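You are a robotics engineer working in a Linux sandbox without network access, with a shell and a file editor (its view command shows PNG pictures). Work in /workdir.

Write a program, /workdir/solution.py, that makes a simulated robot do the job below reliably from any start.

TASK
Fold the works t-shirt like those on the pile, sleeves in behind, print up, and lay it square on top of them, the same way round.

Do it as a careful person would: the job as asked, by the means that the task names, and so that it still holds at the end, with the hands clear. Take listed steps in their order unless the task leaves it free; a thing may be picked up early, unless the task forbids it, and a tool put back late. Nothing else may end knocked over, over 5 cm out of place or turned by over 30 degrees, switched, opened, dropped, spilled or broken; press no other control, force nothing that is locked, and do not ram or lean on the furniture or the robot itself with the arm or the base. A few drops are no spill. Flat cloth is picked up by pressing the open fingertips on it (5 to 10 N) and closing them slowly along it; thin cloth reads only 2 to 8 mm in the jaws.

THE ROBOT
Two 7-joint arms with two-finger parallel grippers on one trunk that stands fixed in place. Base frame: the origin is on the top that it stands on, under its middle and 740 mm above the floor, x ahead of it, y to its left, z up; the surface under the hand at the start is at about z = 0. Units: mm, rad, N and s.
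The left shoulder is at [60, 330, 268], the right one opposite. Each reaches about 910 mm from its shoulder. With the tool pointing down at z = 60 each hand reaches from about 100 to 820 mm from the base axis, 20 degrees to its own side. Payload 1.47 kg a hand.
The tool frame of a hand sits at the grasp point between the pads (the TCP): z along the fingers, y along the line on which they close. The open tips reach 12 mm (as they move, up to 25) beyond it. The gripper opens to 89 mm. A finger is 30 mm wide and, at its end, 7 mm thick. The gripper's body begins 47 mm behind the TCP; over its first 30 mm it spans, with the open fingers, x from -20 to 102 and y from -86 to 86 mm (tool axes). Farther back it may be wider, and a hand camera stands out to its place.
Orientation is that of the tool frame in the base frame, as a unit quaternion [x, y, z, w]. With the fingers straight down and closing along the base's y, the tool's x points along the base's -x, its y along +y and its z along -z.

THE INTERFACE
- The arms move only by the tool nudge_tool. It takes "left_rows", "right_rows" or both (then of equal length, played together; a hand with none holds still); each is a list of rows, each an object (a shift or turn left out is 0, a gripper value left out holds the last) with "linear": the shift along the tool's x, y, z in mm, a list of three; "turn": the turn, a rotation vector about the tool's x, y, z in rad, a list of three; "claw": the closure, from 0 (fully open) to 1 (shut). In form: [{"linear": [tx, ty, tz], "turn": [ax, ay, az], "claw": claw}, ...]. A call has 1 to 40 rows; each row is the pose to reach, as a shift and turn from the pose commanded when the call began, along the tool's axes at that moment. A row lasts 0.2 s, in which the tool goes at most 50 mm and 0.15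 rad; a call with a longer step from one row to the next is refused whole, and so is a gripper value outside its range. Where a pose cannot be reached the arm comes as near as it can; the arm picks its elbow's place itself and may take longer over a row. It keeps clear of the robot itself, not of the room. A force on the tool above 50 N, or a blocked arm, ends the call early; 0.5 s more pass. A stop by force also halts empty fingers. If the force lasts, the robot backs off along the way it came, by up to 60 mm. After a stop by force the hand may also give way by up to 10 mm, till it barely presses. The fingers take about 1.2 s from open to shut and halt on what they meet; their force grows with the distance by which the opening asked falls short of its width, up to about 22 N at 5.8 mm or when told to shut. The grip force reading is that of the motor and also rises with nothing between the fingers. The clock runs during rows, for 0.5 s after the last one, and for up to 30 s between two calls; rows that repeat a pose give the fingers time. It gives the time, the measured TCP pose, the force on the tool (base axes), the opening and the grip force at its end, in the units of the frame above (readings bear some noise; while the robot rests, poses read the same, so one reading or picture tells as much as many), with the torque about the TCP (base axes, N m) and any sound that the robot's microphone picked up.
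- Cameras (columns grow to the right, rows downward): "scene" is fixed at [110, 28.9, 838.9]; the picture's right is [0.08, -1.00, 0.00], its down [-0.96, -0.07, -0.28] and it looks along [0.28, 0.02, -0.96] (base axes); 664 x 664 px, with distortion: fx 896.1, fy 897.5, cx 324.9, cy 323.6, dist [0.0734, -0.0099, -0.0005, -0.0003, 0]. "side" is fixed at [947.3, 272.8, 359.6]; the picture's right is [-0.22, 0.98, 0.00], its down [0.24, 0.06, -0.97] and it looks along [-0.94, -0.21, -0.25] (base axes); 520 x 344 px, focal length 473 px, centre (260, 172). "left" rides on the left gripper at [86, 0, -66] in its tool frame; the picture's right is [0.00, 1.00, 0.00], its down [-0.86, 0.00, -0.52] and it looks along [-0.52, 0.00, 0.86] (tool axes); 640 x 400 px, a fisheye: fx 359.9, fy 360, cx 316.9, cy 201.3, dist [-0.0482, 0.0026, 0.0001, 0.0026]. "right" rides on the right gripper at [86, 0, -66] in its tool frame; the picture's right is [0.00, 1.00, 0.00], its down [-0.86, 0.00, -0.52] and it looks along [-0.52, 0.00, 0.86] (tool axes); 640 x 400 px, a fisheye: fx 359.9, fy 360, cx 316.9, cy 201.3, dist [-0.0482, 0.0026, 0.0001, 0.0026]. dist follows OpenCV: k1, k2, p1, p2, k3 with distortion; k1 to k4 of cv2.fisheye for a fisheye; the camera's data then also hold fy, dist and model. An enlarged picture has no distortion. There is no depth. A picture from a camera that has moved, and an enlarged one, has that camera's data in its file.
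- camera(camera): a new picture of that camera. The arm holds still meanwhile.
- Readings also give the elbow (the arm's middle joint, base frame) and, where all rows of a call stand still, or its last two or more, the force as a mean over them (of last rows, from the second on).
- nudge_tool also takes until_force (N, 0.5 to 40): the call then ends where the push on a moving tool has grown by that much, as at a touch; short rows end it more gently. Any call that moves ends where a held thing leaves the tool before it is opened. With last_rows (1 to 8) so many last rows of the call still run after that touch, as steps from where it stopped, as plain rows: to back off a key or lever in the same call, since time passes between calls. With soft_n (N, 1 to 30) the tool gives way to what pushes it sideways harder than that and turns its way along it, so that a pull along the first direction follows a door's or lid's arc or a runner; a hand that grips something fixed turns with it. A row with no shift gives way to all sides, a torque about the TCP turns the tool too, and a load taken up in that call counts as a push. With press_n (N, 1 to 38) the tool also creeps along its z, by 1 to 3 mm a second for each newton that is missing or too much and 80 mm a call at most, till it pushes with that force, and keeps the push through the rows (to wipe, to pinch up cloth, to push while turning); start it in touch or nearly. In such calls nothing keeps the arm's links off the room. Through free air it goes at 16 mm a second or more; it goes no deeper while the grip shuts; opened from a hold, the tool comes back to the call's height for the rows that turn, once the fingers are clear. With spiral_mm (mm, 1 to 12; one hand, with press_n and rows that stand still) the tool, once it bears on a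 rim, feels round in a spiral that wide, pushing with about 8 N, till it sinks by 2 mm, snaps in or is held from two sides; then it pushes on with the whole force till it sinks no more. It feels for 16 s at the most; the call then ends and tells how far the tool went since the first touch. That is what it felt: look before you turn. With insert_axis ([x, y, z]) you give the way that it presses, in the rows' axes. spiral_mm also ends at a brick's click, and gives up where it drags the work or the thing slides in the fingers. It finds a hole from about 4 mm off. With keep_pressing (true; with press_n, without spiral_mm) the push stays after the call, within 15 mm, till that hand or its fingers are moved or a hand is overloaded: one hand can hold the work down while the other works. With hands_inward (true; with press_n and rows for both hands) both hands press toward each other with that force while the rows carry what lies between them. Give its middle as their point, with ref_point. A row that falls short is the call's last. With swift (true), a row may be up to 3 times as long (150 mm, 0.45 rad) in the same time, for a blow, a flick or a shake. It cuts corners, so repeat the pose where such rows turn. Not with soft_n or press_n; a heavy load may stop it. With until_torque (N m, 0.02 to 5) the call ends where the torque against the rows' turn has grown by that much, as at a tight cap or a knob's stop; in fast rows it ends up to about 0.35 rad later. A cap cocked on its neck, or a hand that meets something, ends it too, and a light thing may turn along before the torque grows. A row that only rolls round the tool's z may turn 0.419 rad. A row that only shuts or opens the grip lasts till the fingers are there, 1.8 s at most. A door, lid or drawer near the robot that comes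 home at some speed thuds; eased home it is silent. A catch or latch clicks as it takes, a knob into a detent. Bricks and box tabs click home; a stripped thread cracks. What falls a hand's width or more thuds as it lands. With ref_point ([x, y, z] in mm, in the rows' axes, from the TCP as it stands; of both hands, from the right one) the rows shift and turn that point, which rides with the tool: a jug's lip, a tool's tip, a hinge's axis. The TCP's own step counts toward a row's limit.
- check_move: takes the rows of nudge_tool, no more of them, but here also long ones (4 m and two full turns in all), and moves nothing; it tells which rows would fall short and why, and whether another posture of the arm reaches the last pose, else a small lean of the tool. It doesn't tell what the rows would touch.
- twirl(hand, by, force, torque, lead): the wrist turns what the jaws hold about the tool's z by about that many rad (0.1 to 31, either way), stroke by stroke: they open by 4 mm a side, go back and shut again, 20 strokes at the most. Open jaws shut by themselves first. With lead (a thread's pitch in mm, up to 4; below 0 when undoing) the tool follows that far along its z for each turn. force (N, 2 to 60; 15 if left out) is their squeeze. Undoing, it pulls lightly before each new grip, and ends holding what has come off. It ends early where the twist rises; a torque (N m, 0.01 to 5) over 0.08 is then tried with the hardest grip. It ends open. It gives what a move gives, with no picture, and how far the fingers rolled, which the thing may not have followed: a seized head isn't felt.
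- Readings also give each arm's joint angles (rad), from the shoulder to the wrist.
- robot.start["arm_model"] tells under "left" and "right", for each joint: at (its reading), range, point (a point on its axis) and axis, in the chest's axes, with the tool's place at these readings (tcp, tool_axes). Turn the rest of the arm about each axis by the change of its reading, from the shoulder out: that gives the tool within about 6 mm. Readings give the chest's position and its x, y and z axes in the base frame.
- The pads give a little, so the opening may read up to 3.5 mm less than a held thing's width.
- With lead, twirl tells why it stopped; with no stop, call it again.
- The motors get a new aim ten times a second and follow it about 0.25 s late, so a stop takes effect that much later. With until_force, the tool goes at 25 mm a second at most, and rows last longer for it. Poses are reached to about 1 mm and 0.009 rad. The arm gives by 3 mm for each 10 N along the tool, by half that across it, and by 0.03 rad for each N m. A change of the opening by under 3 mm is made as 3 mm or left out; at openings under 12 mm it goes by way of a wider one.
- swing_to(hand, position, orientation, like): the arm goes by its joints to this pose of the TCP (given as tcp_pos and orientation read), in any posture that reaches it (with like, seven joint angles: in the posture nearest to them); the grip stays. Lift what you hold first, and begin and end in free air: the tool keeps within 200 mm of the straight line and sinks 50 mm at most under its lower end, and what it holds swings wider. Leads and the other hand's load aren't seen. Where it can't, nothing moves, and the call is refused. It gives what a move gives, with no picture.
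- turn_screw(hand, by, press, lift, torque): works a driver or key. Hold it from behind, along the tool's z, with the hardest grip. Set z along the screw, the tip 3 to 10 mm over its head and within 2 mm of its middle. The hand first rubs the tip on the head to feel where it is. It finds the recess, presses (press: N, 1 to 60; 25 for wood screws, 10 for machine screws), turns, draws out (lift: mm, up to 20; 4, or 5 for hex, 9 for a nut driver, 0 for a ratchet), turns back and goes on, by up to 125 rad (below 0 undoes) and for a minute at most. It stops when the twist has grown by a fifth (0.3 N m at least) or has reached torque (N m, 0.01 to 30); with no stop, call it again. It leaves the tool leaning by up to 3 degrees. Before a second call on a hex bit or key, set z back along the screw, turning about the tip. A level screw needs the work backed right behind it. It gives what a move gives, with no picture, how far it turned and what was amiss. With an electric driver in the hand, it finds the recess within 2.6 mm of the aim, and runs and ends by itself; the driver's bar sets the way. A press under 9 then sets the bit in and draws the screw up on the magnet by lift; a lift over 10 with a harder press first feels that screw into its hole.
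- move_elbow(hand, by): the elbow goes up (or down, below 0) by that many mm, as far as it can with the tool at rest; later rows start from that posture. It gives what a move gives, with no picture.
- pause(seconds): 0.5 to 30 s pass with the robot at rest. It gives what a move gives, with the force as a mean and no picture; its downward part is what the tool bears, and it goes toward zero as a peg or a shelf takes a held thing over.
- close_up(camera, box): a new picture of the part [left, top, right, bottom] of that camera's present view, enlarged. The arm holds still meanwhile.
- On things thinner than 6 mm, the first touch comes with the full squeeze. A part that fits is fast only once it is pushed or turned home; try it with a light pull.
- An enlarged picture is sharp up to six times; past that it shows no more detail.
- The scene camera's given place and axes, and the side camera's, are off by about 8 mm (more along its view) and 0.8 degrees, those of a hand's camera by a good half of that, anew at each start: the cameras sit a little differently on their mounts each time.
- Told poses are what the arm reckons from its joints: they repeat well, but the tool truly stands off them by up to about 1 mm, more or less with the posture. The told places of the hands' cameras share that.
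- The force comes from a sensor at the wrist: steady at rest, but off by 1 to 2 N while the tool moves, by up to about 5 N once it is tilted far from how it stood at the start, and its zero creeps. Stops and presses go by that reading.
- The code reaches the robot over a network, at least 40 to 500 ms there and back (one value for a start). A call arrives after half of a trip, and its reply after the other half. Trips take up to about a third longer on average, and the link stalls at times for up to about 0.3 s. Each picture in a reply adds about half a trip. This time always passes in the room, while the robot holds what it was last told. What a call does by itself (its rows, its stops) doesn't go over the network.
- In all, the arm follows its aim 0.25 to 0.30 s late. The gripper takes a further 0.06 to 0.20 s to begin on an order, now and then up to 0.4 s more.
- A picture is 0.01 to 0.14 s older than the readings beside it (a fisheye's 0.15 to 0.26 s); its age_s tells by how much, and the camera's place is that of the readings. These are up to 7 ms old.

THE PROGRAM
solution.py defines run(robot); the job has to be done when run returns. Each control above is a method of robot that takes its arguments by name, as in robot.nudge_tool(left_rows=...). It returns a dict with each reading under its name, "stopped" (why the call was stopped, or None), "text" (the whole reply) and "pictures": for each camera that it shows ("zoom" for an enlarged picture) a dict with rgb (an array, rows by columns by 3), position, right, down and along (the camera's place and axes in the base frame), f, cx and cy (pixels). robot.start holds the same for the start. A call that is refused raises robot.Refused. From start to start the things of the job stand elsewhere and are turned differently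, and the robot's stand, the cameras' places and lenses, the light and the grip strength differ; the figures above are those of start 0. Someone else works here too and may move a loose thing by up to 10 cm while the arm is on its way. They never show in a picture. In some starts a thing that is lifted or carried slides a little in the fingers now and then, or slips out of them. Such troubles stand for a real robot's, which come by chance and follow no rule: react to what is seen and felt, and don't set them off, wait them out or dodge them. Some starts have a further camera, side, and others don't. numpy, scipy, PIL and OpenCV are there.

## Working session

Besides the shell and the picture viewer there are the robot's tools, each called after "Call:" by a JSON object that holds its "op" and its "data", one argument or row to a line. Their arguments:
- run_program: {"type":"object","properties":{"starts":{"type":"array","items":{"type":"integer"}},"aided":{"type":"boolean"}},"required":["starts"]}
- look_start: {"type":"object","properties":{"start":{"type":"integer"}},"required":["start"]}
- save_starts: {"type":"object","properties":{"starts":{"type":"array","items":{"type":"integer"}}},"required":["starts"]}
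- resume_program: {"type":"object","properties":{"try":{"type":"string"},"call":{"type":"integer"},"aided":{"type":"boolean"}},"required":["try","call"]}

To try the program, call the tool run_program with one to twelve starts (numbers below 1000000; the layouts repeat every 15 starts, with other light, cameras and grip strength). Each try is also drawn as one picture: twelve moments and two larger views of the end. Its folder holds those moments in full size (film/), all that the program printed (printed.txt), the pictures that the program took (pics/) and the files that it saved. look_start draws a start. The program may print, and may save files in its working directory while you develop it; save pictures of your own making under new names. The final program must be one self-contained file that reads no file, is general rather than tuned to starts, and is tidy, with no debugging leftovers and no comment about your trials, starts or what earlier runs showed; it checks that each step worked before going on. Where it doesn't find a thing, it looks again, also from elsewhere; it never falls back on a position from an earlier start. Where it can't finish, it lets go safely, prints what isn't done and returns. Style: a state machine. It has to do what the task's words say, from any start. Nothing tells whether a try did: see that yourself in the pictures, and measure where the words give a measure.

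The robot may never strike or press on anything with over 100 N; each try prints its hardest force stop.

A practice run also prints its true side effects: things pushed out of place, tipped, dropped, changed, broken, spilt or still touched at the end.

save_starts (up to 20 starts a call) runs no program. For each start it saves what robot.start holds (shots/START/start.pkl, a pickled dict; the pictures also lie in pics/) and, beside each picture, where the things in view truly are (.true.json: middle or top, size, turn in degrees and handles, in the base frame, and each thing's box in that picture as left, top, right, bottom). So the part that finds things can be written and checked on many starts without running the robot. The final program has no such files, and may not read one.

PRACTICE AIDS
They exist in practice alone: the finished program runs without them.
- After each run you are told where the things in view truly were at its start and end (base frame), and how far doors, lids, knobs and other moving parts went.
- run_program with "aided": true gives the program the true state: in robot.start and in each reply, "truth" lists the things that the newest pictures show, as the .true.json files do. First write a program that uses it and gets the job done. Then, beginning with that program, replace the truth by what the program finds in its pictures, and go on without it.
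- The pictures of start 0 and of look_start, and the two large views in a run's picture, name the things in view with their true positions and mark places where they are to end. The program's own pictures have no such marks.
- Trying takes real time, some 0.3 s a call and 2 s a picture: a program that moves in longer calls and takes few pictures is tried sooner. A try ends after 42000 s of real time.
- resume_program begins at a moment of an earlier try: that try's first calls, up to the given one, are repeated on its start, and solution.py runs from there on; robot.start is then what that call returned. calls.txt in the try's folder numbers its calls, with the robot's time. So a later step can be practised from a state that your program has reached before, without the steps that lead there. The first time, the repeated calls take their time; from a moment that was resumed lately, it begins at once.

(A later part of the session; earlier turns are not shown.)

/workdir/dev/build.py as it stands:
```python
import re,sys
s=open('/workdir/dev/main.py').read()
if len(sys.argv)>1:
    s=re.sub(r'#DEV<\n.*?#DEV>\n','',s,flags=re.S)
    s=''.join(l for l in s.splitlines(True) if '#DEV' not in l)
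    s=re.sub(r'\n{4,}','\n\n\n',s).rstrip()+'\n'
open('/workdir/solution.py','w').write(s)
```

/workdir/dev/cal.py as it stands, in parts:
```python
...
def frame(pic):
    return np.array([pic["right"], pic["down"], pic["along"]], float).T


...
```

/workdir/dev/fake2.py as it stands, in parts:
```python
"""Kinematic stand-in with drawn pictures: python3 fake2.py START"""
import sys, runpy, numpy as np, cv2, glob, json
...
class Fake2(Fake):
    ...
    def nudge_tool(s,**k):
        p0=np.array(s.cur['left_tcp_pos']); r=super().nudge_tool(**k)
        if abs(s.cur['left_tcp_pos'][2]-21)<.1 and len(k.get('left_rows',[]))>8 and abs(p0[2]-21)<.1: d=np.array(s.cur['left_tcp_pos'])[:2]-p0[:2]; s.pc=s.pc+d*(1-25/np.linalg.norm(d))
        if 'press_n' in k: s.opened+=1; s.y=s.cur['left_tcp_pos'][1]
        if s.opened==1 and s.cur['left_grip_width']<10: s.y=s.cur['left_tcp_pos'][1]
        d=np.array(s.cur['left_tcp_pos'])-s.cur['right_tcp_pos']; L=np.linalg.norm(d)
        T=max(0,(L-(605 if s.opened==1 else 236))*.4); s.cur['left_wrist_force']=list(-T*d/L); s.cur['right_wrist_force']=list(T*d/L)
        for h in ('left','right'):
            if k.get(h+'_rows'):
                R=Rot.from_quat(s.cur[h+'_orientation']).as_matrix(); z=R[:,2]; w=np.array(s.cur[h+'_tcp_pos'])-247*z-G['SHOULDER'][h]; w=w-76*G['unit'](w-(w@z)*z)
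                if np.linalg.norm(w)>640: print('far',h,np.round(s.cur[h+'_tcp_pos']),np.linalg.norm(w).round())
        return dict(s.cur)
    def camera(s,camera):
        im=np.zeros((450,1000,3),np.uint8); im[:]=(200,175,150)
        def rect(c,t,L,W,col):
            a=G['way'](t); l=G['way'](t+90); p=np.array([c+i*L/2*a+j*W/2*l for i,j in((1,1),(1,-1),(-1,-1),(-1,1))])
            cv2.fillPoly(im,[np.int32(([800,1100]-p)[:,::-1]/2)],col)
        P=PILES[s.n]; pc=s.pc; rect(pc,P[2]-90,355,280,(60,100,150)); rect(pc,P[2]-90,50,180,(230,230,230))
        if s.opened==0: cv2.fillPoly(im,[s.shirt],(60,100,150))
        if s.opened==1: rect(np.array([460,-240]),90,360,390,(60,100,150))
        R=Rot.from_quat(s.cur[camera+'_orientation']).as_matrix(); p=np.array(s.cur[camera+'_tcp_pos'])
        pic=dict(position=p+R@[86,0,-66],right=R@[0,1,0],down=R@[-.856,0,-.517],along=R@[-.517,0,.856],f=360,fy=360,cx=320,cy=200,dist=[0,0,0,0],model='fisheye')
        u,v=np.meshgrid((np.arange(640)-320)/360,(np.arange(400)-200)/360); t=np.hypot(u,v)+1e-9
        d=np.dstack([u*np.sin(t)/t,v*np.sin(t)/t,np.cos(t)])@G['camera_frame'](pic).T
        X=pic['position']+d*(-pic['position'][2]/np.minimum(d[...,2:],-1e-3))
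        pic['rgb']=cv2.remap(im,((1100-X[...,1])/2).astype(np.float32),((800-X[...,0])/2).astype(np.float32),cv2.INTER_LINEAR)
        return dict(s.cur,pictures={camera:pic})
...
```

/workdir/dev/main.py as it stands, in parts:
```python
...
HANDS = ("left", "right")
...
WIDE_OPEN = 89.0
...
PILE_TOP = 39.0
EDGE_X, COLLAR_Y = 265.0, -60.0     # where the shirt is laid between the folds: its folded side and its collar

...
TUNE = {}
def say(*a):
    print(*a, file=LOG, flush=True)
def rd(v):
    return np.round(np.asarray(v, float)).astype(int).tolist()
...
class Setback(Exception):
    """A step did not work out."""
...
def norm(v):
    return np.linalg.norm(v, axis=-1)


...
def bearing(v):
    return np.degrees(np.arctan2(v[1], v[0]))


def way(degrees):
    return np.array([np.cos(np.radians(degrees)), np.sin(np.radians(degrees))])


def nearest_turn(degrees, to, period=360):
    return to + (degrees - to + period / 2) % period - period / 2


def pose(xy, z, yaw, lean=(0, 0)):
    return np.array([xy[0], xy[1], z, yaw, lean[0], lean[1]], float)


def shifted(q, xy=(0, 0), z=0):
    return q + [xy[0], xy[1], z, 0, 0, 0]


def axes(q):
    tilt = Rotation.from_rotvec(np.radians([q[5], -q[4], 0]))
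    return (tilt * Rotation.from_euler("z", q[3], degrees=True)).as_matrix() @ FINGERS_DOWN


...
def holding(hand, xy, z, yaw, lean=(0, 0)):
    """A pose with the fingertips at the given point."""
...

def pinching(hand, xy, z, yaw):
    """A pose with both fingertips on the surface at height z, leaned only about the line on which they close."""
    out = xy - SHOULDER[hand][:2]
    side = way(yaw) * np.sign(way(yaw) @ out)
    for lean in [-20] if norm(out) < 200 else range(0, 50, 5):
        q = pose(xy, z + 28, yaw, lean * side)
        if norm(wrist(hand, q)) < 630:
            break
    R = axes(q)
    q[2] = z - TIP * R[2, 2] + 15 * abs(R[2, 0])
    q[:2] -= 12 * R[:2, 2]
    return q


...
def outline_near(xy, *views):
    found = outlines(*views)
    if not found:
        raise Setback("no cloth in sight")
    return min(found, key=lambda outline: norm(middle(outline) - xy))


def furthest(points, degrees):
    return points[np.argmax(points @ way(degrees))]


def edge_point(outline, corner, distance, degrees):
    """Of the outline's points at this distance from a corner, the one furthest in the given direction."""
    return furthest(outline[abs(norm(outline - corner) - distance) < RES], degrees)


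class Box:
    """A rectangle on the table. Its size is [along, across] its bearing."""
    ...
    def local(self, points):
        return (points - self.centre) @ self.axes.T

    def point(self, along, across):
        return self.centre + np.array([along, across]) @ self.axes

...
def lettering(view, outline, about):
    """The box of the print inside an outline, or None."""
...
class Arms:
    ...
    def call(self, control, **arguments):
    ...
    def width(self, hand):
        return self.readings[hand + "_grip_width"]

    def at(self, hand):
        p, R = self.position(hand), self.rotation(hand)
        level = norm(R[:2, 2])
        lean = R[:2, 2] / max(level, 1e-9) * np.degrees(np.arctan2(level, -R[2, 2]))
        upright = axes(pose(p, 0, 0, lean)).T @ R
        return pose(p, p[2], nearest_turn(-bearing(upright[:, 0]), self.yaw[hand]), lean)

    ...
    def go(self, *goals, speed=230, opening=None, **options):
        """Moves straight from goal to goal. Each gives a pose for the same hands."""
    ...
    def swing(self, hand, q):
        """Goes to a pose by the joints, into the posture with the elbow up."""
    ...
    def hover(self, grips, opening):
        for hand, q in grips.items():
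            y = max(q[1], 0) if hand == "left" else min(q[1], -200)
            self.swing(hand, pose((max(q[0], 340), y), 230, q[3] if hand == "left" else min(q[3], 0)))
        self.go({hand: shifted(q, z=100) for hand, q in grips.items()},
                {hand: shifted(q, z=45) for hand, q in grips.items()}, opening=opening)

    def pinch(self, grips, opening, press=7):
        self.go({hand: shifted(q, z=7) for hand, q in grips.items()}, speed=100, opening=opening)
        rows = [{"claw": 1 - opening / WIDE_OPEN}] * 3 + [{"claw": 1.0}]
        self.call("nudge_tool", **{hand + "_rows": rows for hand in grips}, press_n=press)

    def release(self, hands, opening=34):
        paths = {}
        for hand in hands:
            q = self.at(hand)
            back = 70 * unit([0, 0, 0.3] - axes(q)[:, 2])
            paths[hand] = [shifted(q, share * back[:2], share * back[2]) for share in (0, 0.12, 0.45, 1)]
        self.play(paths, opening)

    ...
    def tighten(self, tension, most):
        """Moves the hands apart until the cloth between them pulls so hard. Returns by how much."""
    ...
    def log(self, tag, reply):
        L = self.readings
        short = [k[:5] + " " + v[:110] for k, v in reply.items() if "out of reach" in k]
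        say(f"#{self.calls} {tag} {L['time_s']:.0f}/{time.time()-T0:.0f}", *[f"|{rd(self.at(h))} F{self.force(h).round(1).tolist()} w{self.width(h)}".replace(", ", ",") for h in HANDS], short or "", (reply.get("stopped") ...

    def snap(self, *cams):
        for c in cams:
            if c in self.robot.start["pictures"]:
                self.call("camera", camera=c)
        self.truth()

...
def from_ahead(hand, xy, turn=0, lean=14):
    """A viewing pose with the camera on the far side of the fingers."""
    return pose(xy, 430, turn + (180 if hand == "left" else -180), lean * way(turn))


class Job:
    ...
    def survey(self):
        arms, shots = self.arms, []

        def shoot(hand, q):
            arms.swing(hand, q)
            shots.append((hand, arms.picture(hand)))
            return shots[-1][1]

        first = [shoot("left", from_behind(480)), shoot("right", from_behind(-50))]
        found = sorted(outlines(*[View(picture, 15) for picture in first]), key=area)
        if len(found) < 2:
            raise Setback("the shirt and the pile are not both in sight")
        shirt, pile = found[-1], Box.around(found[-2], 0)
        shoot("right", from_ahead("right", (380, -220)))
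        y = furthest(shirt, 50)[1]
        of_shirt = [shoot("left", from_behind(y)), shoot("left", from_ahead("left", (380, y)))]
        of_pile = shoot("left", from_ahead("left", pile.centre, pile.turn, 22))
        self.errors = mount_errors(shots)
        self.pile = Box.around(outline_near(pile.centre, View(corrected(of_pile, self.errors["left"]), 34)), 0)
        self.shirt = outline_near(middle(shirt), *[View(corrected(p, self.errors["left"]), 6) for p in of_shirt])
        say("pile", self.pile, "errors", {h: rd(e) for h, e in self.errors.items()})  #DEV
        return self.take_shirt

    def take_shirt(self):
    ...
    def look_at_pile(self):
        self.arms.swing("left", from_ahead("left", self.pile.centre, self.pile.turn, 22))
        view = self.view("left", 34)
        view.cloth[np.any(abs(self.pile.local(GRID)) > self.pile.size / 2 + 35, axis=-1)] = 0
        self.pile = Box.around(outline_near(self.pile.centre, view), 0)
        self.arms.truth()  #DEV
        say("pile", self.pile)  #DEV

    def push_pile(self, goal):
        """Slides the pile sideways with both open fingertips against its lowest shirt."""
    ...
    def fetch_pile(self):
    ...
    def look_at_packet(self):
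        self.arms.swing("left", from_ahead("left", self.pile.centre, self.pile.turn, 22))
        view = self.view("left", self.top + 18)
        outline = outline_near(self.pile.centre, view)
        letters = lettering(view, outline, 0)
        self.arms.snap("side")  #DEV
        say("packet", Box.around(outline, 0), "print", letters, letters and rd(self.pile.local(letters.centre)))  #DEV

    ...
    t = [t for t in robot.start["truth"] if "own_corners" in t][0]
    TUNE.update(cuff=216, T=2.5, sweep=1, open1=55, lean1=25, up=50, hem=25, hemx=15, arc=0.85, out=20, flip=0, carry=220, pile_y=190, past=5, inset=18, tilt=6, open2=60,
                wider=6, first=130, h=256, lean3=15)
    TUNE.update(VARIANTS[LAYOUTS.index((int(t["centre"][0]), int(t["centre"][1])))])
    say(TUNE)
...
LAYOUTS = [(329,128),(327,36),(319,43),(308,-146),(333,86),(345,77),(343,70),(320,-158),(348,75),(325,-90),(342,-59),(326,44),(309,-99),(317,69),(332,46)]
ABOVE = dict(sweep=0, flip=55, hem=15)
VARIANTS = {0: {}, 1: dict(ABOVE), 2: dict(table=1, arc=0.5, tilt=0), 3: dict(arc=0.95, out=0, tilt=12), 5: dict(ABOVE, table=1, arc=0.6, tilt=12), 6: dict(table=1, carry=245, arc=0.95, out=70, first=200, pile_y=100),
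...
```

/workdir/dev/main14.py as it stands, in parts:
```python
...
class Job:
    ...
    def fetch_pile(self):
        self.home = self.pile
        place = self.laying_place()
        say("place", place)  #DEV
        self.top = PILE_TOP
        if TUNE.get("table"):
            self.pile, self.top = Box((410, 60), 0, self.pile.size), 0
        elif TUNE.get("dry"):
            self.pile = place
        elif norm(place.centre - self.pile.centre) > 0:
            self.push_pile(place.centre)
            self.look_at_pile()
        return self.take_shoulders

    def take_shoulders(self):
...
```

View /workdir/pics/v.png

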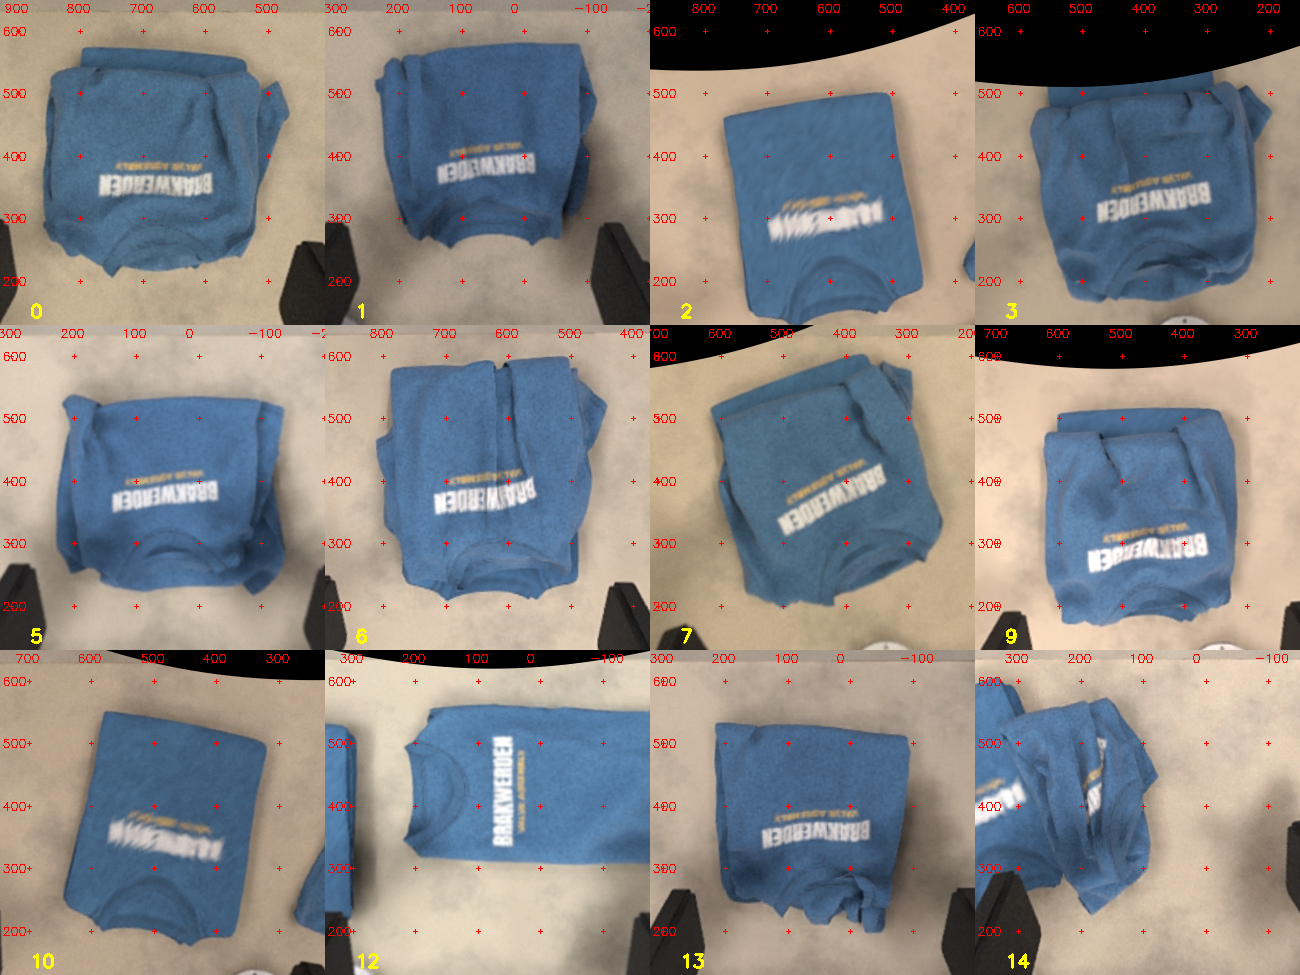

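```bash
cd /workdir/dev; grep -n "    def " main14.py | tail -14; sed -n '/def take_shoulders/,/^def run/p' main14.py | head -120; tail -8 main14.py
```

```text
480:    def take_shirt(self):
496:    def fold_sides(self):
503:        def spread(x, z, lean, tilted=0):
522:    def measure_strip(self):
549:    def look_at_pile(self):
555:    def push_pile(self, goal):
571:    def laying_place(self):
584:    def fetch_pile(self):
598:    def take_shoulders(self):
610:    def lay_on_pile(self):
617:        def pair(xy, turn, z, lean=0):
622:        def over_pile(s, h, lean=0):
643:    def look_at_packet(self):
651:    def return_pile(self):
    def take_shoulders(self):
        arms, turn = self.arms, self.strip.turn
        self.yaws = {"left": 270, "right": -90} if not TUNE.get("across") else {"left": 180, "right": -180}
        grips = {hand: pinching(hand, self.shoulders[hand], 3 + 70 * TUNE.get("dry", 0), turn + self.yaws[hand]) for hand in HANDS}
        arms.hover(grips, TUNE["open"])
        arms.snap("left", "right")  #DEV
        if TUNE.get("dry"): return self.lay_on_pile  #DEV
        arms.pinch(grips, TUNE["open"])
        if min(arms.width(hand) for hand in HANDS) < 1:
            raise Setback("a pinch came up empty")
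        return self.lay_on_pile

    def lay_on_pile(self):
        arms, pile = self.arms, self.pile
        start = (self.shoulders["left"] + self.shoulders["right"]) / 2
        half = norm(self.shoulders["left"] - start) + TUNE["wider"] / 2
        L, over, drag = 363, TUNE["over"], TUNE["drag"]
        grip = 28 + TUNE["deep"]

        def pair(xy, turn, z, lean=0):
            across = half * way(turn + 90)
            return {"left": holding("left", xy + across, z, turn + self.yaws["left"], max(lean, 0) * way(turn)),
                    "right": holding("right", xy - across, z, turn + self.yaws["right"], min(lean, 0) * way(turn) + (0, 15))}

        def over_pile(s, h, lean=0):
            return pair(pile.point(s - L / 2, 0), pile.turn, self.top + h, lean)

        hang = 672 - grip
        first = pile.point(64 - drag - L / 2, 0)
        turn = self.strip.turn
        arms.go(pair(start, turn, 90), pair(start + (0, -30), turn, 240), pair(start + (0, -40), turn + 15, 400), pair(start + (-10, -30), turn + 35, 540),
                pair((0.7 * start + 0.3 * first), -30, hang + self.top + 25), pair((0.35 * start + 0.65 * first), -10, hang + self.top + 25),
                over_pile(64 - drag, hang + 20), speed=TUNE["speed"])
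        arms.snap("side", "scene")  #DEV
        total = hang + 80
        arms.go(over_pile(64 - drag + 20, hang - 30), over_pile(174, total - 174), over_pile(280, total - 280), over_pile(L + over, total - L - over), speed=TUNE["speed"])
        arms.snap("side", "scene")  #DEV
        back = L - grip + 10
        arms.go(over_pile(L - 20, back - 25), over_pile(L - 115, back - 115), over_pile(L - 215, back - 213, TUNE["lean"]), over_pile(grip, 14, TUNE["lean"]), speed=160)
        arms.snap("side", "left")  #DEV
        arms.release(HANDS, TUNE["open"] * 0.8)
        arms.go({"left": shifted(arms.at("left"), (40, 0), 70), "right": shifted(arms.at("right"), (60, -60), 70)}, opening=WIDE_OPEN)
        arms.swing("right", pose((430, -200), 300, -90, (0, 0)))
        return self.return_pile

    def look_at_packet(self):
        self.arms.swing("left", from_ahead("left", self.pile.centre, self.pile.turn, 22))
        view = self.view("left", self.top + 18)
        outline = outline_near(self.pile.centre, view)
        letters = lettering(view, outline, 0)
        self.arms.snap("side")  #DEV
        say("packet", Box.around(outline, 0), "print", letters, letters and rd(self.pile.local(letters.centre)))  #DEV

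    def return_pile(self):
#DEV<
        if TUNE.get("dry"):
            self.pile = self.home
            self.push_pile(self.home.centre + 100 * way(self.home.turn + 90 + TUNE["dry"] * TUNE.get("slant", 0)))
            self.look_at_pile()
            self.push_pile(self.home.centre)
            self.look_at_pile()
            return None
#DEV>
        self.look_at_packet()
        if not TUNE.get("table") and norm(self.home.centre - self.pile.centre) > 10:
            self.push_pile(self.home.centre)
            self.look_at_packet()
        return None


def run(robot):
        say("SETBACK", setback)  #DEV
        job.arms.snap("side", "scene")  #DEV
#DEV<
LAYOUTS = [(329,128),(327,36),(319,43),(308,-146),(333,86),(345,77),(343,70),(320,-158),(348,75),(325,-90),(342,-59),(326,44),(309,-99),(317,69),(332,46)]
VARIANTS = {0: {}, 1: dict(table=1, across=1, inset=22), 2: dict(table=1, deep=14, open=40), 3: dict(low=1), 5: dict(table=1, drag=100),
  6: dict(across=1, inset=22, low=1, drag=0), 7: dict(over=0, lean=-15), 9: dict(deep=30, open=70, drag=0), 10: dict(across=1, deep=16, speed=240, lean=0),
  12: dict(deep=14, open=40, over=0, tilt=-30), 13: dict(table=1, deep=30, open=70, wider=0, low=1, over=50), 14: dict(wider=14)}
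#DEV>
```

```bash
cd /workdir/dev; python3 - <<'E'
s=open('main.py').read()
a=s.index("    def take_shirt(self):"); b=s.index("    def look_at_pile(self):")
s=s[:a]+'''    def take_shoulders(self):
        arms = self.arms
        cuff = furthest(self.shirt, 120)
        edge = {"left": edge_point(self.shirt, cuff, 170 - TUNE["out"], 180), "right": edge_point(self.shirt, cuff, 463 + TUNE["out"], 190)}
        top = bearing(edge["left"] - edge["right"]) - 90
        say("grips", rd(cuff), rd(top), rd(edge["left"]), rd(edge["right"]))  #DEV
        grips = {hand: pinching(hand, edge[hand] + TUNE["deep"] * way(top), TUNE["dry"], top + CAMERA_AHEAD[hand]) for hand in HANDS}
        arms.hover(grips, TUNE["open1"])
        arms.snap("left", "right")  #DEV
        arms.pinch(grips, TUNE["open1"])
        return self.fold_across

    def fold_across(self):
        arms = self.arms
        span = 2 * (170 + TUNE["out"]) - TUNE["open1"] - 10
        grip = 45 + 0.43 * TUNE["out"] + TUNE["deep"]
        hang = 682 - grip

        def spread(x, z, lean=0, y=FOLDING_Y):
            return {hand: holding(hand, (x, y + side * span / 2), z + TUNE["dry"], CAMERA_AHEAD[hand], (lean, 0)) for hand, side in zip(HANDS, (1, -1))}

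        start = {hand: arms.at(hand) for hand in HANDS}
        y = (start["left"][1] + start["right"][1]) / 2
        lean, fold, h = TUNE["lean1"], COLLAR_X + 365, TUNE["h1"]
        arms.go({hand: shifted(q, (30, 0), 70) for hand, q in start.items()}, spread(300, 300, lean, 0.8 * y + 0.2 * FOLDING_Y),
                spread(290, 540, lean, 0.5 * (y + FOLDING_Y)), spread(270, hang + 25, lean, 0.25 * y + 0.75 * FOLDING_Y), spread(250, hang + 25, lean))
        if not TUNE["dry"]:
            span += arms.tighten(TUNE["T"], 50)
        arms.snap("side", "scene")  #DEV
        arms.go(spread(270, hang - 30, lean), spread(fold + 45, h, lean), spread(fold - 20, h - 10, lean), spread(fold - 115, h - 105, lean / 2),
                spread(fold - 215, h - 205), spread(COLLAR_X + grip - TUNE["pull"], 14), speed=190)
        arms.snap("side")  #DEV
        arms.release(HANDS, 45)
        arms.go({"left": pose((380, 150), 260, 180), "right": pose((400, FOLDING_Y - 150), 260, -180)}, opening=WIDE_OPEN)
        return self.measure_half

    def measure_half(self):
        arms = self.arms
        arms.swing("right", from_ahead("right", (COLLAR_X + 180, FOLDING_Y), 0, 22))
        view = self.view("right", 10)
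        arms.snap("side")  #DEV
#DEV<
        if TUNE["dry"]:
            self.letters, self.length, self.clear_y = Box((COLLAR_X + 141, FOLDING_Y), 0, (50, 180)), 365, FOLDING_Y + 280
            return self.fetch_pile
#DEV>
        outline = outline_near((COLLAR_X + 180, FOLDING_Y), view)
        self.letters = lettering(view, outline, 0)
        if self.letters is None:
            raise Setback("the print does not show")
        v, u = self.letters.local(outline).T
        self.length = v[abs(u - 130) < 25].max() + PRINT_V
        self.clear_y = outline[:, 1].max()
        say("half", self.letters, "length", round(self.length), "collar", round(v[abs(u) < 100].min()), "sides", rd([u.min(), u.max()]))  #DEV
        return self.fetch_pile

'''+s[b:]
a=s.index("    def fetch_pile(self):"); b=s.index("    def look_at_packet(self):")
s=s[:a]+'''    def fetch_pile(self):
        self.home = self.pile
        self.top = PILE_TOP
        goal = np.array([360.0, max(200, self.clear_y + 160 + 150 * abs(np.sin(np.radians(self.pile.turn))))])
        slant = np.clip(nearest_turn(bearing(goal - self.pile.centre) - self.pile.turn + 90, 0), -24, 24)
        heading = way(self.pile.turn - 90 + slant)
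        goal = self.pile.centre + heading * (goal[1] - self.pile.centre[1]) / heading[1]
        say("goal", rd(goal), round(slant))  #DEV
        if TUNE["dry"] or TUNE.get("table"):
            self.pile, self.top = Box(goal if TUNE["dry"] else (380, 60), self.pile.turn * bool(TUNE["dry"]), self.pile.size), 60 * bool(TUNE["dry"])
        else:
            self.push_pile(goal)
            self.look_at_pile()
        return self.take_side

    def take_side(self):
        arms, letters = self.arms, self.letters
        self.v = {"left": max(2 * self.length - 662, 55) + TUNE["hem"], "right": self.length - 26}
        self.grips = {hand: letters.point(self.v[hand] - PRINT_V, 141) for hand in HANDS}
        say("side grips", self.v, {h: rd(g) for h, g in self.grips.items()})  #DEV
        grips = {hand: pinching(hand, self.grips[hand], 3 + TUNE["dry"], letters.turn + TUNE["yaw"][hand], TUNE["tilt"] if hand == "left" else 0) for hand in HANDS}
        arms.hover(grips, TUNE["open2"])
        arms.snap("left", "right")  #DEV
        arms.pinch(grips, TUNE["open2"], TUNE["press"])
        return self.lay_on_pile

    def lay_on_pile(self):
        arms, pile = self.arms, self.pile
        wider = {"left": -TUNE["wider"] / 2, "right": TUNE["wider"] / 2}

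        def pair(frame, u, z, left=0, right=0):
            return {hand: holding(hand, frame.point(self.v[hand] + wider[hand] - self.length / 2, u), z, frame.turn + TUNE["yaw"][hand],
                                  lean * frame.axes[1] + (TUNE["tilt"] * frame.axes[0] if hand == "left" else 0)) for hand, lean in zip(HANDS, (left, right))}

        def over_pile(u, h, left=-20, right=0):
            return pair(pile, u, self.top + h, left, right)

        half = Box(self.letters.point(self.length / 2 - PRINT_V, 0), self.letters.turn, (0, 0))
        ridge = TUNE["open2"] / 2 - 3
        F, h, first = -141, TUNE["h"], TUNE["first"]
        arms.go(pair(half, 141, 70 + TUNE["dry"]), pair(half, 150, 230, -20), pair(half, 200, 420, -20), pair(half, 290, self.top + 510, -20),
                over_pile(first, 505), speed=200)
        arms.snap("side", "scene")  #DEV
        arms.go(over_pile(first - 15, 455), over_pile((first + F) / 2 + 30, 340), over_pile(F + 50, h + 8), over_pile(F - 60, h + 3), speed=170)
        arms.snap("side", "scene")  #DEV
        end = -TUNE["lean3"]
        arms.go(over_pile(F, h - 3), over_pile(F + 92, h - 76), over_pile(F + 184, h - 164, end, end / 2), over_pile(F + 282 - ridge, 24, end, end), speed=160)
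        arms.snap("side", "left")  #DEV
        arms.release(HANDS, 45)
        arms.go({"left": shifted(arms.at("left"), (40, 40), 70), "right": shifted(arms.at("right"), (0, -60), 90)}, opening=WIDE_OPEN)
        arms.swing("right", pose((430, -250), 300, -180, (0, 0)))
        return None if TUNE["dry"] else self.return_pile

'''+s[b:]
s=s.replace("return self.take_shirt","return self.take_shoulders")
s=s.replace('''EDGE_X, COLLAR_Y = 265.0, -60.0     # where the shirt is laid between the folds: its folded side and its collar''','''COLLAR_X, FOLDING_Y = 215.0, -220.0     # where the collar is laid for the first fold
CAMERA_AHEAD = {"left": 180, "right": -180}     # yaw with the camera on the far side of the fingers
PRINT_V = 141.0         # from the top of the collar to the middle of the print''')
s=s.replace('''def pinching(hand, xy, z, yaw):''','''def pinching(hand, xy, z, yaw, least=0):''')
s=s.replace('''    for lean in [-20] if norm(out) < 200 else range(0, 50, 5):''','''    for lean in [-np.clip((230 - norm(out)) / 3.6, 15, 35)] if norm(out) < 200 else range(least, 50, 5):''')
s=s.replace('''        rows = [{"claw": 1 - opening / WIDE_OPEN}] * 3 + [{"claw": 1.0}]
        self.call("nudge_tool", **{hand + "_rows": rows for hand in grips}, press_n=press)
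''','''        rows = [{"claw": 1 - opening / WIDE_OPEN}] * 3 + [{"claw": 1.0}]
        if TUNE["dry"]: return self.call("nudge_tool", **{hand + "_rows": rows for hand in grips})  #DEV
        self.call("nudge_tool", **{hand + "_rows": rows for hand in grips}, press_n=press)
        if min(self.width(hand) for hand in grips) < 1:
            raise Setback("a pinch came up empty")
''')
s=s.replace('''w{self.width(h)}".replace''','''w{self.width(h)} e{rd(L[h + '_elbow'])}".replace''')
a=s.index("    TUNE.update(cuff=216"); b=s.index("    TUNE.update(VARIANTS")
s=s[:a]+'''    TUNE.update(dry=DRY, out=30, deep=14, open1=50, T=1.5, lean1=-30, h1=310, pull=0, hem=22, tilt=15, yaw=dict(left=180, right=-180), open2=60, press=8,
                wider=6, first=90, h=256, lean3=15)
'''+s[b:]
a=s.index("ABOVE = dict(")
s=s[:a]+'''DRY = 70
VARIANTS = {0: {}, 1: dict(out=0), 2: dict(out=60, table=1), 3: dict(out=60, h1=295), 5: dict(out=0, table=1, open2=75, press=10), 6: dict(table=1, open1=40, lean1=0, tilt=0),
  7: dict(out=30, open2=45, h1=295), 9: dict(out=15, T=2.5, hem=12), 10: dict(out=45, T=2.5, deep=20, open2=75), 12: dict(out=0, h1=325, wider=12, lean3=25),
  13: dict(table=1, out=30, lean1=-45, hem=35), 14: dict(out=15, lean3=0, wider=0)}
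#DEV>
'''
open('main.py','w').write(s)
f=open('fake2.py').read()
f=f.replace("if s.opened==1: rect(np.array([460,-240]),90,360,390,(60,100,150))","if s.opened==1: rect(np.array([397,-220]),0,365,520,(60,100,150)); rect(np.array([356,-220]),0,50,180,(230,230,230))").replace("(605 if s.opened==1 else 236)","(345 if s.opened==1 else 236)")
open('fake2.py','w').write(f)
E
grep -n elbow fake.py | head -3; python3 build.py; python3 fake2.py 0 3 7 14 2>&1 | tail -40
```

```text
===== 0
pile Box([401, 670] -8.1 [335, 263]) errors {'left': [0, 0, 0, 0, 0, 0], 'right': [0, 0, 0, 0, 0, 0]}
 goal [360, 241] 3
 #39 swing 39/2 |[314,432,244,172,6,-18] F[8.9,-8.8
===== 3
pile Box([361, 401] 8.0 [311, 264]) errors {'left': [0, 0, 0, 0, 0, 0], 'right': [0, 0, 0, 0, 0, 0]}
 goal [360, 241] -8
 #39 swing 38/2 |[306,401,244,188,-12,-15] F[-0.0,0
===== 7
pile Box([411, 431] 17.0 [334, 264]) errors {'left': [0, 0, 0, 0, 0, 0], 'right': [0, 0, 0, 0, 0, 0]}
 goal [390, 264] -24
 #39 swing 40/2 |[316,411,245,197,-9,-14] F[-0.0,0.
===== 14
pile Box([381, 641] 20.2 [333, 263]) errors {'left': [0, 0, 0, 0, 0, 0], 'right': [0, 0, 0, 0, 0, 0]}
 goal [360, 272] -23
 #39 swing 40/2 |[302,384,244,200,-21,2] F[-0.0,0.0
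```

Call:
{"op": "run_program", "data": {
  "starts": [0,1,2,3,5,6,7,9,10,12,13,14],
  "aided": true
}}

```text
start 0: the program ran to its end; ended at 25 s after 17 calls; force stops 0; side effects: none; picture: runs/016_start0/film.png
truly, at the start (base frame, mm): blue works t-shirt middle [329.0, 128.0, 12.0], its own corners (two of the hem, then the upper outer ends) [[611.0, -99.0, 10.0], [572.0, 330.0, 2.0], [193.0, 444.0, 7.0], [191.0, -84.0, 40.0]], the middle of its top edge [181.0, 147.0, 2.0], 56% lying open
truly, at the end (base frame, mm): blue works t-shirt middle [329.0, 128.0, 12.0], its own corners (two of the hem, then the upper outer ends) [[611.0, -99.0, 10.0], [572.0, 330.0, 2.0], [193.0, 444.0, 7.0], [191.0, -84.0, 40.0]], the middle of its top edge [181.0, 147.0, 2.0], 56% lying open; folded works t-shirt middle [397.0, 670.0, 29.0], turned 82.0 degrees; folded works t-shirt middle [382.0, 682.0, 9.0], turned 80.0 degrees
Not done: a move ended early (stopped in row 6 (right hand): the arm was blocked (upper arm on something outside); the commanded pose is now the measured one)

start 1: the program ran to its end; ended at 27 s after 17 calls; force stops 0; side effects: none; picture: runs/016_start1/film.png
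truly, at the start (base frame, mm): blue works t-shirt middle [327.0, 36.0, 12.0], its own corners (two of the hem, then the upper outer ends) [[621.0, -176.0, 10.0], [561.0, 250.0, 2.0], [176.0, 345.0, 7.0], [201.0, -183.0, 40.0]], the middle of its top edge [179.0, 47.0, 2.0], 56% lying open; folded works t-shirt middle [350.0, 607.0, 29.0], turned 75.0 degrees; folded works t-shirt middle [338.0, 612.0, 9.0], turned 72.0 degrees
truly, at the end (base frame, mm): blue works t-shirt middle [327.0, 36.0, 12.0], its own corners (two of the hem, then the upper outer ends) [[621.0, -176.0, 10.0], [561.0, 250.0, 2.0], [176.0, 345.0, 7.0], [201.0, -183.0, 40.0]], the middle of its top edge [179.0, 47.0, 2.0], 56% lying open
Not done: a move ended early (stopped in row 5 (right hand): the arm was blocked (upper arm on something outside); the commanded pose is now the measured one)

start 2: the program ran to its end; ended at 25 s after 17 calls; force stops 0; side effects: none; picture: runs/016_start2/film.png
truly, at the start (base frame, mm): blue works t-shirt middle [319.0, 43.0, 12.0], its own corners (two of the hem, then the upper outer ends) [[592.0, -194.0, 10.0], [570.0, 236.0, 2.0], [196.0, 365.0, 7.0], [173.0, -164.0, 40.0]], the middle of its top edge [172.0, 68.0, 2.0], 56% lying open; folded works t-shirt middle [311.0, 610.0, 29.0], turned 99.0 degrees; folded works t-shirt middle [295.0, 606.0, 9.0], turned 96.0 degrees
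truly, at the end (base frame, mm): blue works t-shirt middle [319.0, 43.0, 12.0], its own corners (two of the hem, then the upper outer ends) [[592.0, -194.0, 10.0], [570.0, 236.0, 2.0], [196.0, 365.0, 7.0], [173.0, -164.0, 40.0]], the middle of its top edge [172.0, 68.0, 2.0], 56% lying open; folded works t-shirt middle [311.0, 610.0, 29.0], turned 99.0 degrees; folded works t-shirt middle [295.0, 606.0, 9.0], turned 96.0 degrees
Not done: a move ended early (stopped in row 4 (right hand): the arm was blocked (upper arm on something outside); the commanded pose is now the measured one)

start 3: the program ran to its end; ended at 85 s after 48 calls; force stops 0; side effects: none; picture: runs/016_start3/film.png
truly, at the start (base frame, mm): blue works t-shirt middle [308.0, -146.0, 12.0], its own corners (two of the hem, then the upper outer ends) [[613.0, -341.0, 10.0], [528.0, 81.0, 2.0], [139.0, 154.0, 7.0], [194.0, -372.0, 40.0]], the middle of its top edge [159.0, -143.0, 2.0], 56% lying open; folded works t-shirt middle [366.0, 401.0, 29.0], turned 98.0 degrees
truly, at the end (base frame, mm): blue works t-shirt middle [308.0, -146.0, 12.0], its own corners (two of the hem, then the upper outer ends) [[613.0, -341.0, 10.0], [528.0, 81.0, 2.0], [139.0, 154.0, 7.0], [194.0, -372.0, 40.0]], the middle of its top edge [159.0, -143.0, 2.0], 56% lying open; folded works t-shirt middle [366.0, 401.0, 29.0], turned 98.0 degrees; folded works t-shirt middle [349.0, 399.0, 9.0], turned 95.0 degrees

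start 5: the program ran to its end; ended at 30 s after 17 calls; force stops 0; side effects: none; picture: runs/016_start5/film.png
truly, at the start (base frame, mm): blue works t-shirt middle [345.0, 77.0, 12.0], its own corners (two of the hem, then the upper outer ends) [[637.0, -137.0, 10.0], [580.0, 289.0, 2.0], [197.0, 388.0, 7.0], [216.0, -137.0, 40.0]], the middle of its top edge [197.0, 90.0, 2.0], 57% lying open; folded works t-shirt middle [360.0, 627.0, 29.0], turned 88.0 degrees; folded works t-shirt middle [343.0, 638.0, 9.0], turned 85.0 degrees
truly, at the end (base frame, mm): blue works t-shirt middle [345.0, 77.0, 12.0], its own corners (two of the hem, then the upper outer ends) [[637.0, -137.0, 10.0], [580.0, 289.0, 2.0], [197.0, 388.0, 7.0], [216.0, -137.0, 40.0]], the middle of its top edge [197.0, 90.0, 2.0], 57% lying open
Not done: a move ended early (stopped in row 6 (right hand): the arm was blocked (upper arm on something outside); the commanded pose is now the measured one)

start 6: the program ran to its end; ended at 32 s after 17 calls; force stops 0; side effects: none; picture: runs/016_start6/film.png
truly, at the start (base frame, mm): blue works t-shirt middle [343.0, 70.0, 12.0], its own corners (two of the hem, then the upper outer ends) [[642.0, -133.0, 10.0], [570.0, 291.0, 2.0], [183.0, 375.0, 7.0], [222.0, -152.0, 41.0]], the middle of its top edge [194.0, 78.0, 2.0], 57% lying open
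truly, at the end (base frame, mm): blue works t-shirt middle [343.0, 70.0, 12.0], its own corners (two of the hem, then the upper outer ends) [[642.0, -133.0, 10.0], [570.0, 291.0, 2.0], [183.0, 375.0, 7.0], [222.0, -152.0, 41.0]], the middle of its top edge [194.0, 78.0, 2.0], 57% lying open
Not done: a move ended early (stopped in row 5 (right hand): the arm was blocked (upper arm on something outside); the commanded pose is now the measured one)

start 7: the program ran to its end; ended at 83 s after 45 calls; force stops 0; side effects: none; picture: runs/016_start7/film.png
truly, at the start (base frame, mm): blue works t-shirt middle [320.0, -158.0, 12.0], its own corners (two of the hem, then the upper outer ends) [[641.0, -325.0, 10.0], [519.0, 88.0, 2.0], [125.0, 126.0, 7.0], [226.0, -393.0, 41.0]], the middle of its top edge [171.0, -168.0, 2.0], 56% lying open
truly, at the end (base frame, mm): blue works t-shirt middle [320.0, -158.0, 12.0], its own corners (two of the hem, then the upper outer ends) [[641.0, -325.0, 10.0], [519.0, 88.0, 2.0], [125.0, 126.0, 7.0], [226.0, -393.0, 41.0]], the middle of its top edge [171.0, -168.0, 2.0], 56% lying open; folded works t-shirt middle [406.0, 429.0, 29.0], turned 107.0 degrees; folded works t-shirt middle [390.0, 432.0, 9.0], turned 104.0 degrees
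Not done: a move ended early (stopped in row 20 (right hand): the arm was blocked; the commanded pose is now the measured one)

start 9: the program ran to its end; ended at 82 s after 48 calls; force stops 0; side effects: none; picture: runs/016_start9/film.png
truly, at the start (base frame, mm): blue works t-shirt middle [325.0, -90.0, 12.0], its own corners (two of the hem, then the upper outer ends) [[606.0, -318.0, 10.0], [570.0, 110.0, 2.0], [192.0, 228.0, 7.0], [186.0, -301.0, 40.0]], the middle of its top edge [178.0, -70.0, 2.0], 56% lying open
truly, at the end (base frame, mm): blue works t-shirt middle [325.0, -90.0, 12.0], its own corners (two of the hem, then the upper outer ends) [[606.0, -318.0, 10.0], [570.0, 110.0, 2.0], [192.0, 228.0, 7.0], [186.0, -301.0, 40.0]], the middle of its top edge [178.0, -70.0, 2.0], 56% lying open; folded works t-shirt middle [342.0, 466.0, 29.0], turned 92.0 degrees; folded works t-shirt middle [324.0, 471.0, 9.0], turned 89.0 degrees

start 10: the program ran to its end; ended at 85 s after 48 calls; force stops 0; side effects: none; picture: runs/016_start10/film.png
truly, at the start (base frame, mm): blue works t-shirt middle [342.0, -59.0, 12.0], its own corners (two of the hem, then the upper outer ends) [[631.0, -277.0, 10.0], [581.0, 150.0, 2.0], [199.0, 254.0, 8.0], [211.0, -277.0, 41.0]], the middle of its top edge [196.0, -43.0, 2.0], 57% lying open
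truly, at the end (base frame, mm): blue works t-shirt middle [342.0, -59.0, 12.0], its own corners (two of the hem, then the upper outer ends) [[631.0, -277.0, 10.0], [581.0, 150.0, 2.0], [199.0, 254.0, 8.0], [211.0, -277.0, 41.0]], the middle of its top edge [196.0, -43.0, 2.0], 57% lying open; folded works t-shirt middle [358.0, 479.0, 29.0], turned 79.0 degrees; folded works t-shirt middle [344.0, 488.0, 9.0], turned 76.0 degrees

start 12: the program ran to its end; ended at 89 s after 48 calls; force stops 0; side effects: none; picture: runs/016_start12/film.png
truly, at the start (base frame, mm): blue works t-shirt middle [309.0, -99.0, 12.0], its own corners (two of the hem, then the upper outer ends) [[618.0, -289.0, 10.0], [526.0, 132.0, 2.0], [136.0, 198.0, 7.0], [199.0, -327.0, 40.0]], the middle of its top edge [161.0, -99.0, 2.0], 57% lying open
truly, at the end (base frame, mm): blue works t-shirt middle [309.0, -99.0, 12.0], its own corners (two of the hem, then the upper outer ends) [[618.0, -289.0, 10.0], [526.0, 132.0, 2.0], [136.0, 198.0, 7.0], [199.0, -327.0, 40.0]], the middle of its top edge [161.0, -99.0, 2.0], 57% lying open; folded works t-shirt middle [355.0, 446.0, 29.0], turned 90.0 degrees; folded works t-shirt middle [337.0, 454.0, 9.0], turned 88.0 degrees

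start 13: the program ran to its end; ended at 35 s after 17 calls; force stops 0; side effects: pressed on fit table with the arm or base; picture: runs/016_start13/film.png
truly, at the start (base frame, mm): blue works t-shirt middle [317.0, 69.0, 12.0], its own corners (two of the hem, then the upper outer ends) [[583.0, -177.0, 10.0], [574.0, 253.0, 2.0], [204.0, 394.0, 7.0], [165.0, -133.0, 40.0]], the middle of its top edge [171.0, 98.0, 2.0], 57% lying open; folded works t-shirt middle [328.0, 576.0, 29.0], turned 85.0 degrees; folded works t-shirt middle [312.0, 591.0, 9.0], turned 82.0 degrees
truly, at the end (base frame, mm): blue works t-shirt middle [317.0, 69.0, 12.0], its own corners (two of the hem, then the upper outer ends) [[583.0, -177.0, 10.0], [574.0, 253.0, 2.0], [204.0, 394.0, 7.0], [165.0, -133.0, 40.0]], the middle of its top edge [171.0, 98.0, 2.0], 57% lying open; folded works t-shirt middle [328.0, 576.0, 29.0], turned 85.0 degrees; folded works t-shirt middle [312.0, 591.0, 9.0], turned 82.0 degrees
Not done: a move ended early (stopped in row 4 (right hand): the arm was blocked (upper arm on something outside); the commanded pose is now the measured one)

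start 14: the program ran to its end; ended at 33 s after 17 calls; force stops 0; side effects: pressed on fit table with the arm or base; picture: runs/016_start14/film.png
truly, at the start (base frame, mm): blue works t-shirt middle [332.0, 46.0, 12.0], its own corners (two of the hem, then the upper outer ends) [[632.0, -156.0, 10.0], [558.0, 267.0, 2.0], [171.0, 351.0, 7.0], [212.0, -177.0, 40.0]], the middle of its top edge [183.0, 53.0, 2.0], 56% lying open
truly, at the end (base frame, mm): blue works t-shirt middle [332.0, 46.0, 12.0], its own corners (two of the hem, then the upper outer ends) [[632.0, -156.0, 10.0], [558.0, 267.0, 2.0], [171.0, 351.0, 7.0], [212.0, -177.0, 40.0]], the middle of its top edge [183.0, 53.0, 2.0], 56% lying open
Not done: a move ended early (stopped in row 5 (right hand): the arm was blocked (upper arm on something outside); the commanded pose is now the measured one)
```

```bash
cd /workdir/runs; for s in 0 1 13; do echo "=== $s"; grep -v -e tpile -e truth 016_start$s/log.txt | tail -6 | head -5| sed 's/ F\[[^]]*\]//g' | cut -c1-230; done; for s in 7 3; do echo "=== $s"; grep -v -e tpile -e truth 016_start$s/log.txt | sed -n '/take_should/,$p' | sed 's/ F\[[^]]*\]//g; s/ w[0-9.]*//g' | cut -c1-260; done; for s in 9 10 12; do grep -e short 016_start$s/log.txt | cut -c1-300; done
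```

```text
=== 0
== take_shoulders
grips [201, 452] 0 [156, 320] [156, -40]
#13 swing 20/72 |[340,319,230,180,-6,0] w88.9 e[-48,221,523] |[380,-220,430,-180,14,0] w88.9 e[-54,-378,539]   
#14 swing 22/78 |[340,320,230,180,-6,0] w88.9 e[-47,222,524] |[340,-200,230,-180,0,0] w88.9 e[-79,-269,524]   
#15 nudge 24/87 |[228,319,208,180,-29,1] w49.9 e[-56,221,520] |[226,-91,206,-181,0,0] w49.9 e[-133,-316,494]  stopped in row 6 (right hand): the arm was blocked (upper arm on something outside); the commanded pose is now the measu
=== 1
== take_shoulders
grips [188, 356] 4 [142, 192] [162, -108]
#13 swing 23/66 |[340,193,230,184,0,0] w88.8 e[-75,278,528] |[380,-220,430,-180,14,0] w88.8 e[-55,-378,538]   
#14 swing 24/72 |[340,193,230,184,0,0] w88.8 e[-75,278,528] |[340,-200,229,-176,0,0] w88.8 e[-79,-271,525]   
#15 nudge 27/78 |[238,193,212,184,-13,5] w50.0 e[-110,292,509] |[248,-148,208,-177,0,0] w50.0 e[-139,-320,489]  stopped in row 5 (right hand): the arm was blocked (upper arm on something outside); the commanded pose is now the mea
=== 13
== take_shoulders
grips [207, 400] -4 [154, 272] [130, -87]
#13 swing 29/102 |[340,269,230,176,-3,1] w88.8 e[-72,253,523] |[380,-220,430,-180,14,0] w88.8 e[-54,-379,539]   
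#14 swing 31/106 |[340,270,230,176,-3,1] w88.8 e[-72,253,523] |[340,-200,229,-184,0,0] w88.8 e[-78,-266,524]   
#15 nudge 34/115 |[260,271,216,176,-19,3] w50.0 e[-79,258,521] |[249,-148,211,-185,-1,0] w50.0 e[-140,-315,488]  stopped in row 4 (right hand): the arm was blocked (upper arm on something outside); the commanded pose is now the me
=== 7
== take_shoulders
grips [134, 135] 11 [111, -3] [178, -356]
#13 swing 25/87 |[340,-1,230,191,0,0] e[83,326,565] |[380,-220,430,-180,14,0] e[-54,-378,539]   
#14 swing 26/92 |[340,0,230,191,0,0] e[83,327,565] |[340,-352,230,-169,-5,0] e[-49,-463,511]   
#15 nudge 28/98 |[124,1,139,190,0,0] e[58,374,562] |[198,-352,144,-169,-31,-4] e[-50,-453,516]   
#18 nudge 30/106 |[125,-1,101,191,0,0] e[61,346,565] |[198,-351,105,-169,-27,-5] e[-54,-450,515]   
#19 nudge 33/112 |[125,-1,101,191,0,0] e[61,346,565] |[198,-352,105,-169,-27,-5] e[-55,-450,515]   
== fold_across
#20 nudge 37/124 |[253,-33,722,180,-6,-46] e[85,332,565] |[240,-381,726,-180,27,-17] e[14,-368,560]   
#23 nudge 44/149 |[287,-51,107,180,0,0] e[84,252,554] |[288,-393,107,-180,-5,1] e[-84,-438,505]   
#25 nudge 47/156 |[287,-50,178,180,0,0] e[88,296,562] |[292,-394,178,-180,-5,1] e[-107,-447,485]   
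#26 nudge 50/161 |[380,149,260,180,0,0] e[84,453,538] |[401,-370,260,-180,0,0] e[-21,-431,536]   
== measure_half
#27 swing 51/166 |[380,149,260,180,0,0] e[84,454,538] |[395,-220,430,-180,20,-1] e[-61,-386,534]   
== fetch_pile
goal [390, 265] -24
== take_side
side grips {'left': 90, 'right': 339} {'left': [305, -79], 'right': [554, -79]}
#30 swing 55/175 |[340,0,231,180,0,0] e[77,323,565] |[395,-220,430,-180,20,-1] e[-61,-386,534]   
#31 swing 57/180 |[341,1,231,180,0,0] e[78,323,565] |[554,-200,230,-180,0,0] e[148,-306,551]   
#32 nudge 58/185 |[301,-79,146,180,15,0] e[89,268,558] |[554,-79,142,-180,0,0] e[199,-264,523]   
#35 nudge 61/193 |[301,-79,105,180,15,0] e[99,246,551] |[554,-79,104,-180,0,0] e[210,-259,515]   
#36 nudge 63/198 |[302,-79,106,180,15,0] e[99,247,551] |[554,-79,104,-180,0,0] e[210,-259,515]   
== lay_on_pile
#37 nudge 70/213 |[266,326,588,197,20,-14] e[-42,511,481] |[505,380,556,-162,58,93] e[211,-93,364]   
#40 nudge 76/229 |[348,49,341,197,20,-15] e[15,450,537] |[596,115,342,-163,13,11] e[214,-187,479]   
#43 nudge 82/247 |[275,338,124,197,-11,-11] e[-75,501,470] |[501,400,120,-162,55,75] e[175,-79,157] ['right row 19 (row 19: joint 2 at its end (1 is at the shoulder); short by 6.0 mm and 0.07 rad)'] stopped in row 20 (right hand): the armas blocked; the comman
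SETBACK a move ended early (stopped in row 20 (right hand): the armas blocked; the commanded pose is now the measured one)
=== 3
== take_shoulders
grips [144, 164] 5 [114, 58] [150, -360]
#13 swing 24/82 |[340,59,230,185,0,0] e[35,341,564] |[380,-220,430,-180,14,0] e[-54,-378,539]   
#14 swing 25/88 |[340,59,230,185,0,0] e[35,341,564] |[340,-358,230,-175,-5,1] e[-59,-421,525]   
#15 nudge 27/94 |[128,60,140,185,0,0] e[-40,417,535] |[171,-358,144,-175,-37,-2] e[-57,-410,530]   
#18 nudge 29/101 |[128,60,100,185,0,0] e[-23,390,548] |[171,-358,105,-175,-34,-3] e[-52,-410,532]   
#19 nudge 31/108 |[128,60,100,185,0,0] e[-23,391,547] |[171,-358,105,-175,-33,-3] e[-53,-411,531]   
== fold_across
#20 nudge 36/123 |[251,-3,711,180,-6,-41] e[71,322,565] |[242,-412,713,-180,19,-22] e[12,-356,561]   
#23 nudge 43/147 |[300,-22,107,180,0,0] e[97,277,559] |[301,-421,108,-180,0,0] e[-81,-389,523]   
#25 nudge 46/154 |[300,-22,177,180,0,0] e[75,307,564] |[300,-421,179,-180,0,0] e[-119,-394,497]   
#26 nudge 47/158 |[381,151,260,180,0,0] e[25,382,559] |[401,-370,259,-180,0,0] e[-23,-390,548]   
== measure_half
#27 swing 49/161 |[381,150,260,180,0,0] e[26,381,559] |[395,-220,431,-180,20,-1] e[-62,-385,534]   
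== fetch_pile
goal [360, 237] -8
== take_side
side grips {'left': 90, 'right': 339} {'left': [305, -79], 'right': [554, -79]}
#30 swing 51/168 |[340,-1,230,180,0,0] e[77,321,565] |[395,-220,430,-180,20,0] e[-62,-386,534]   
#31 swing 53/175 |[340,0,230,180,0,0] e[77,322,565] |[554,-200,230,-180,0,0] e[148,-305,551]   
#32 nudge 56/182 |[302,-78,145,180,15,0] e[90,268,558] |[554,-79,142,-180,0,0] e[199,-264,523]   
#35 nudge 58/189 |[302,-79,107,180,15,0] e[99,247,551] |[555,-80,104,-180,0,0] e[211,-258,514]   
#36 nudge 60/195 |[302,-79,107,180,15,0] e[99,248,551] |[555,-80,104,-180,0,0] e[211,-258,514]   
== lay_on_pile
#37 nudge 66/209 |[250,322,587,186,17,-18] e[-30,525,474] |[496,324,570,-174,42,63] e[172,-186,503]   
#40 nudge 71/224 |[281,34,341,187,17,-18] e[6,476,522] |[540,56,342,-174,0,0] e[224,-209,485]   
#43 nudge 76/237 |[258,345,106,186,-11,-15] e[-94,506,452] |[497,358,104,-174,26,24] e[203,-90,370]   
#46 nudge 80/247 |[268,360,173,186,-11,-16] e[-103,509,441] |[472,336,164,-174,26,24] e[184,-114,431]   
#47 nudge 83/252 |[309,400,243,186,-11,-16] e[-68,512,466] |[472,276,256,-174,26,24] e[165,-172,497]   
#48 swing 85/256 |[309,400,243,186,-11,-16] e[-68,512,466] |[431,-250,300,-180,0,0] e[13,-340,562]   
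```

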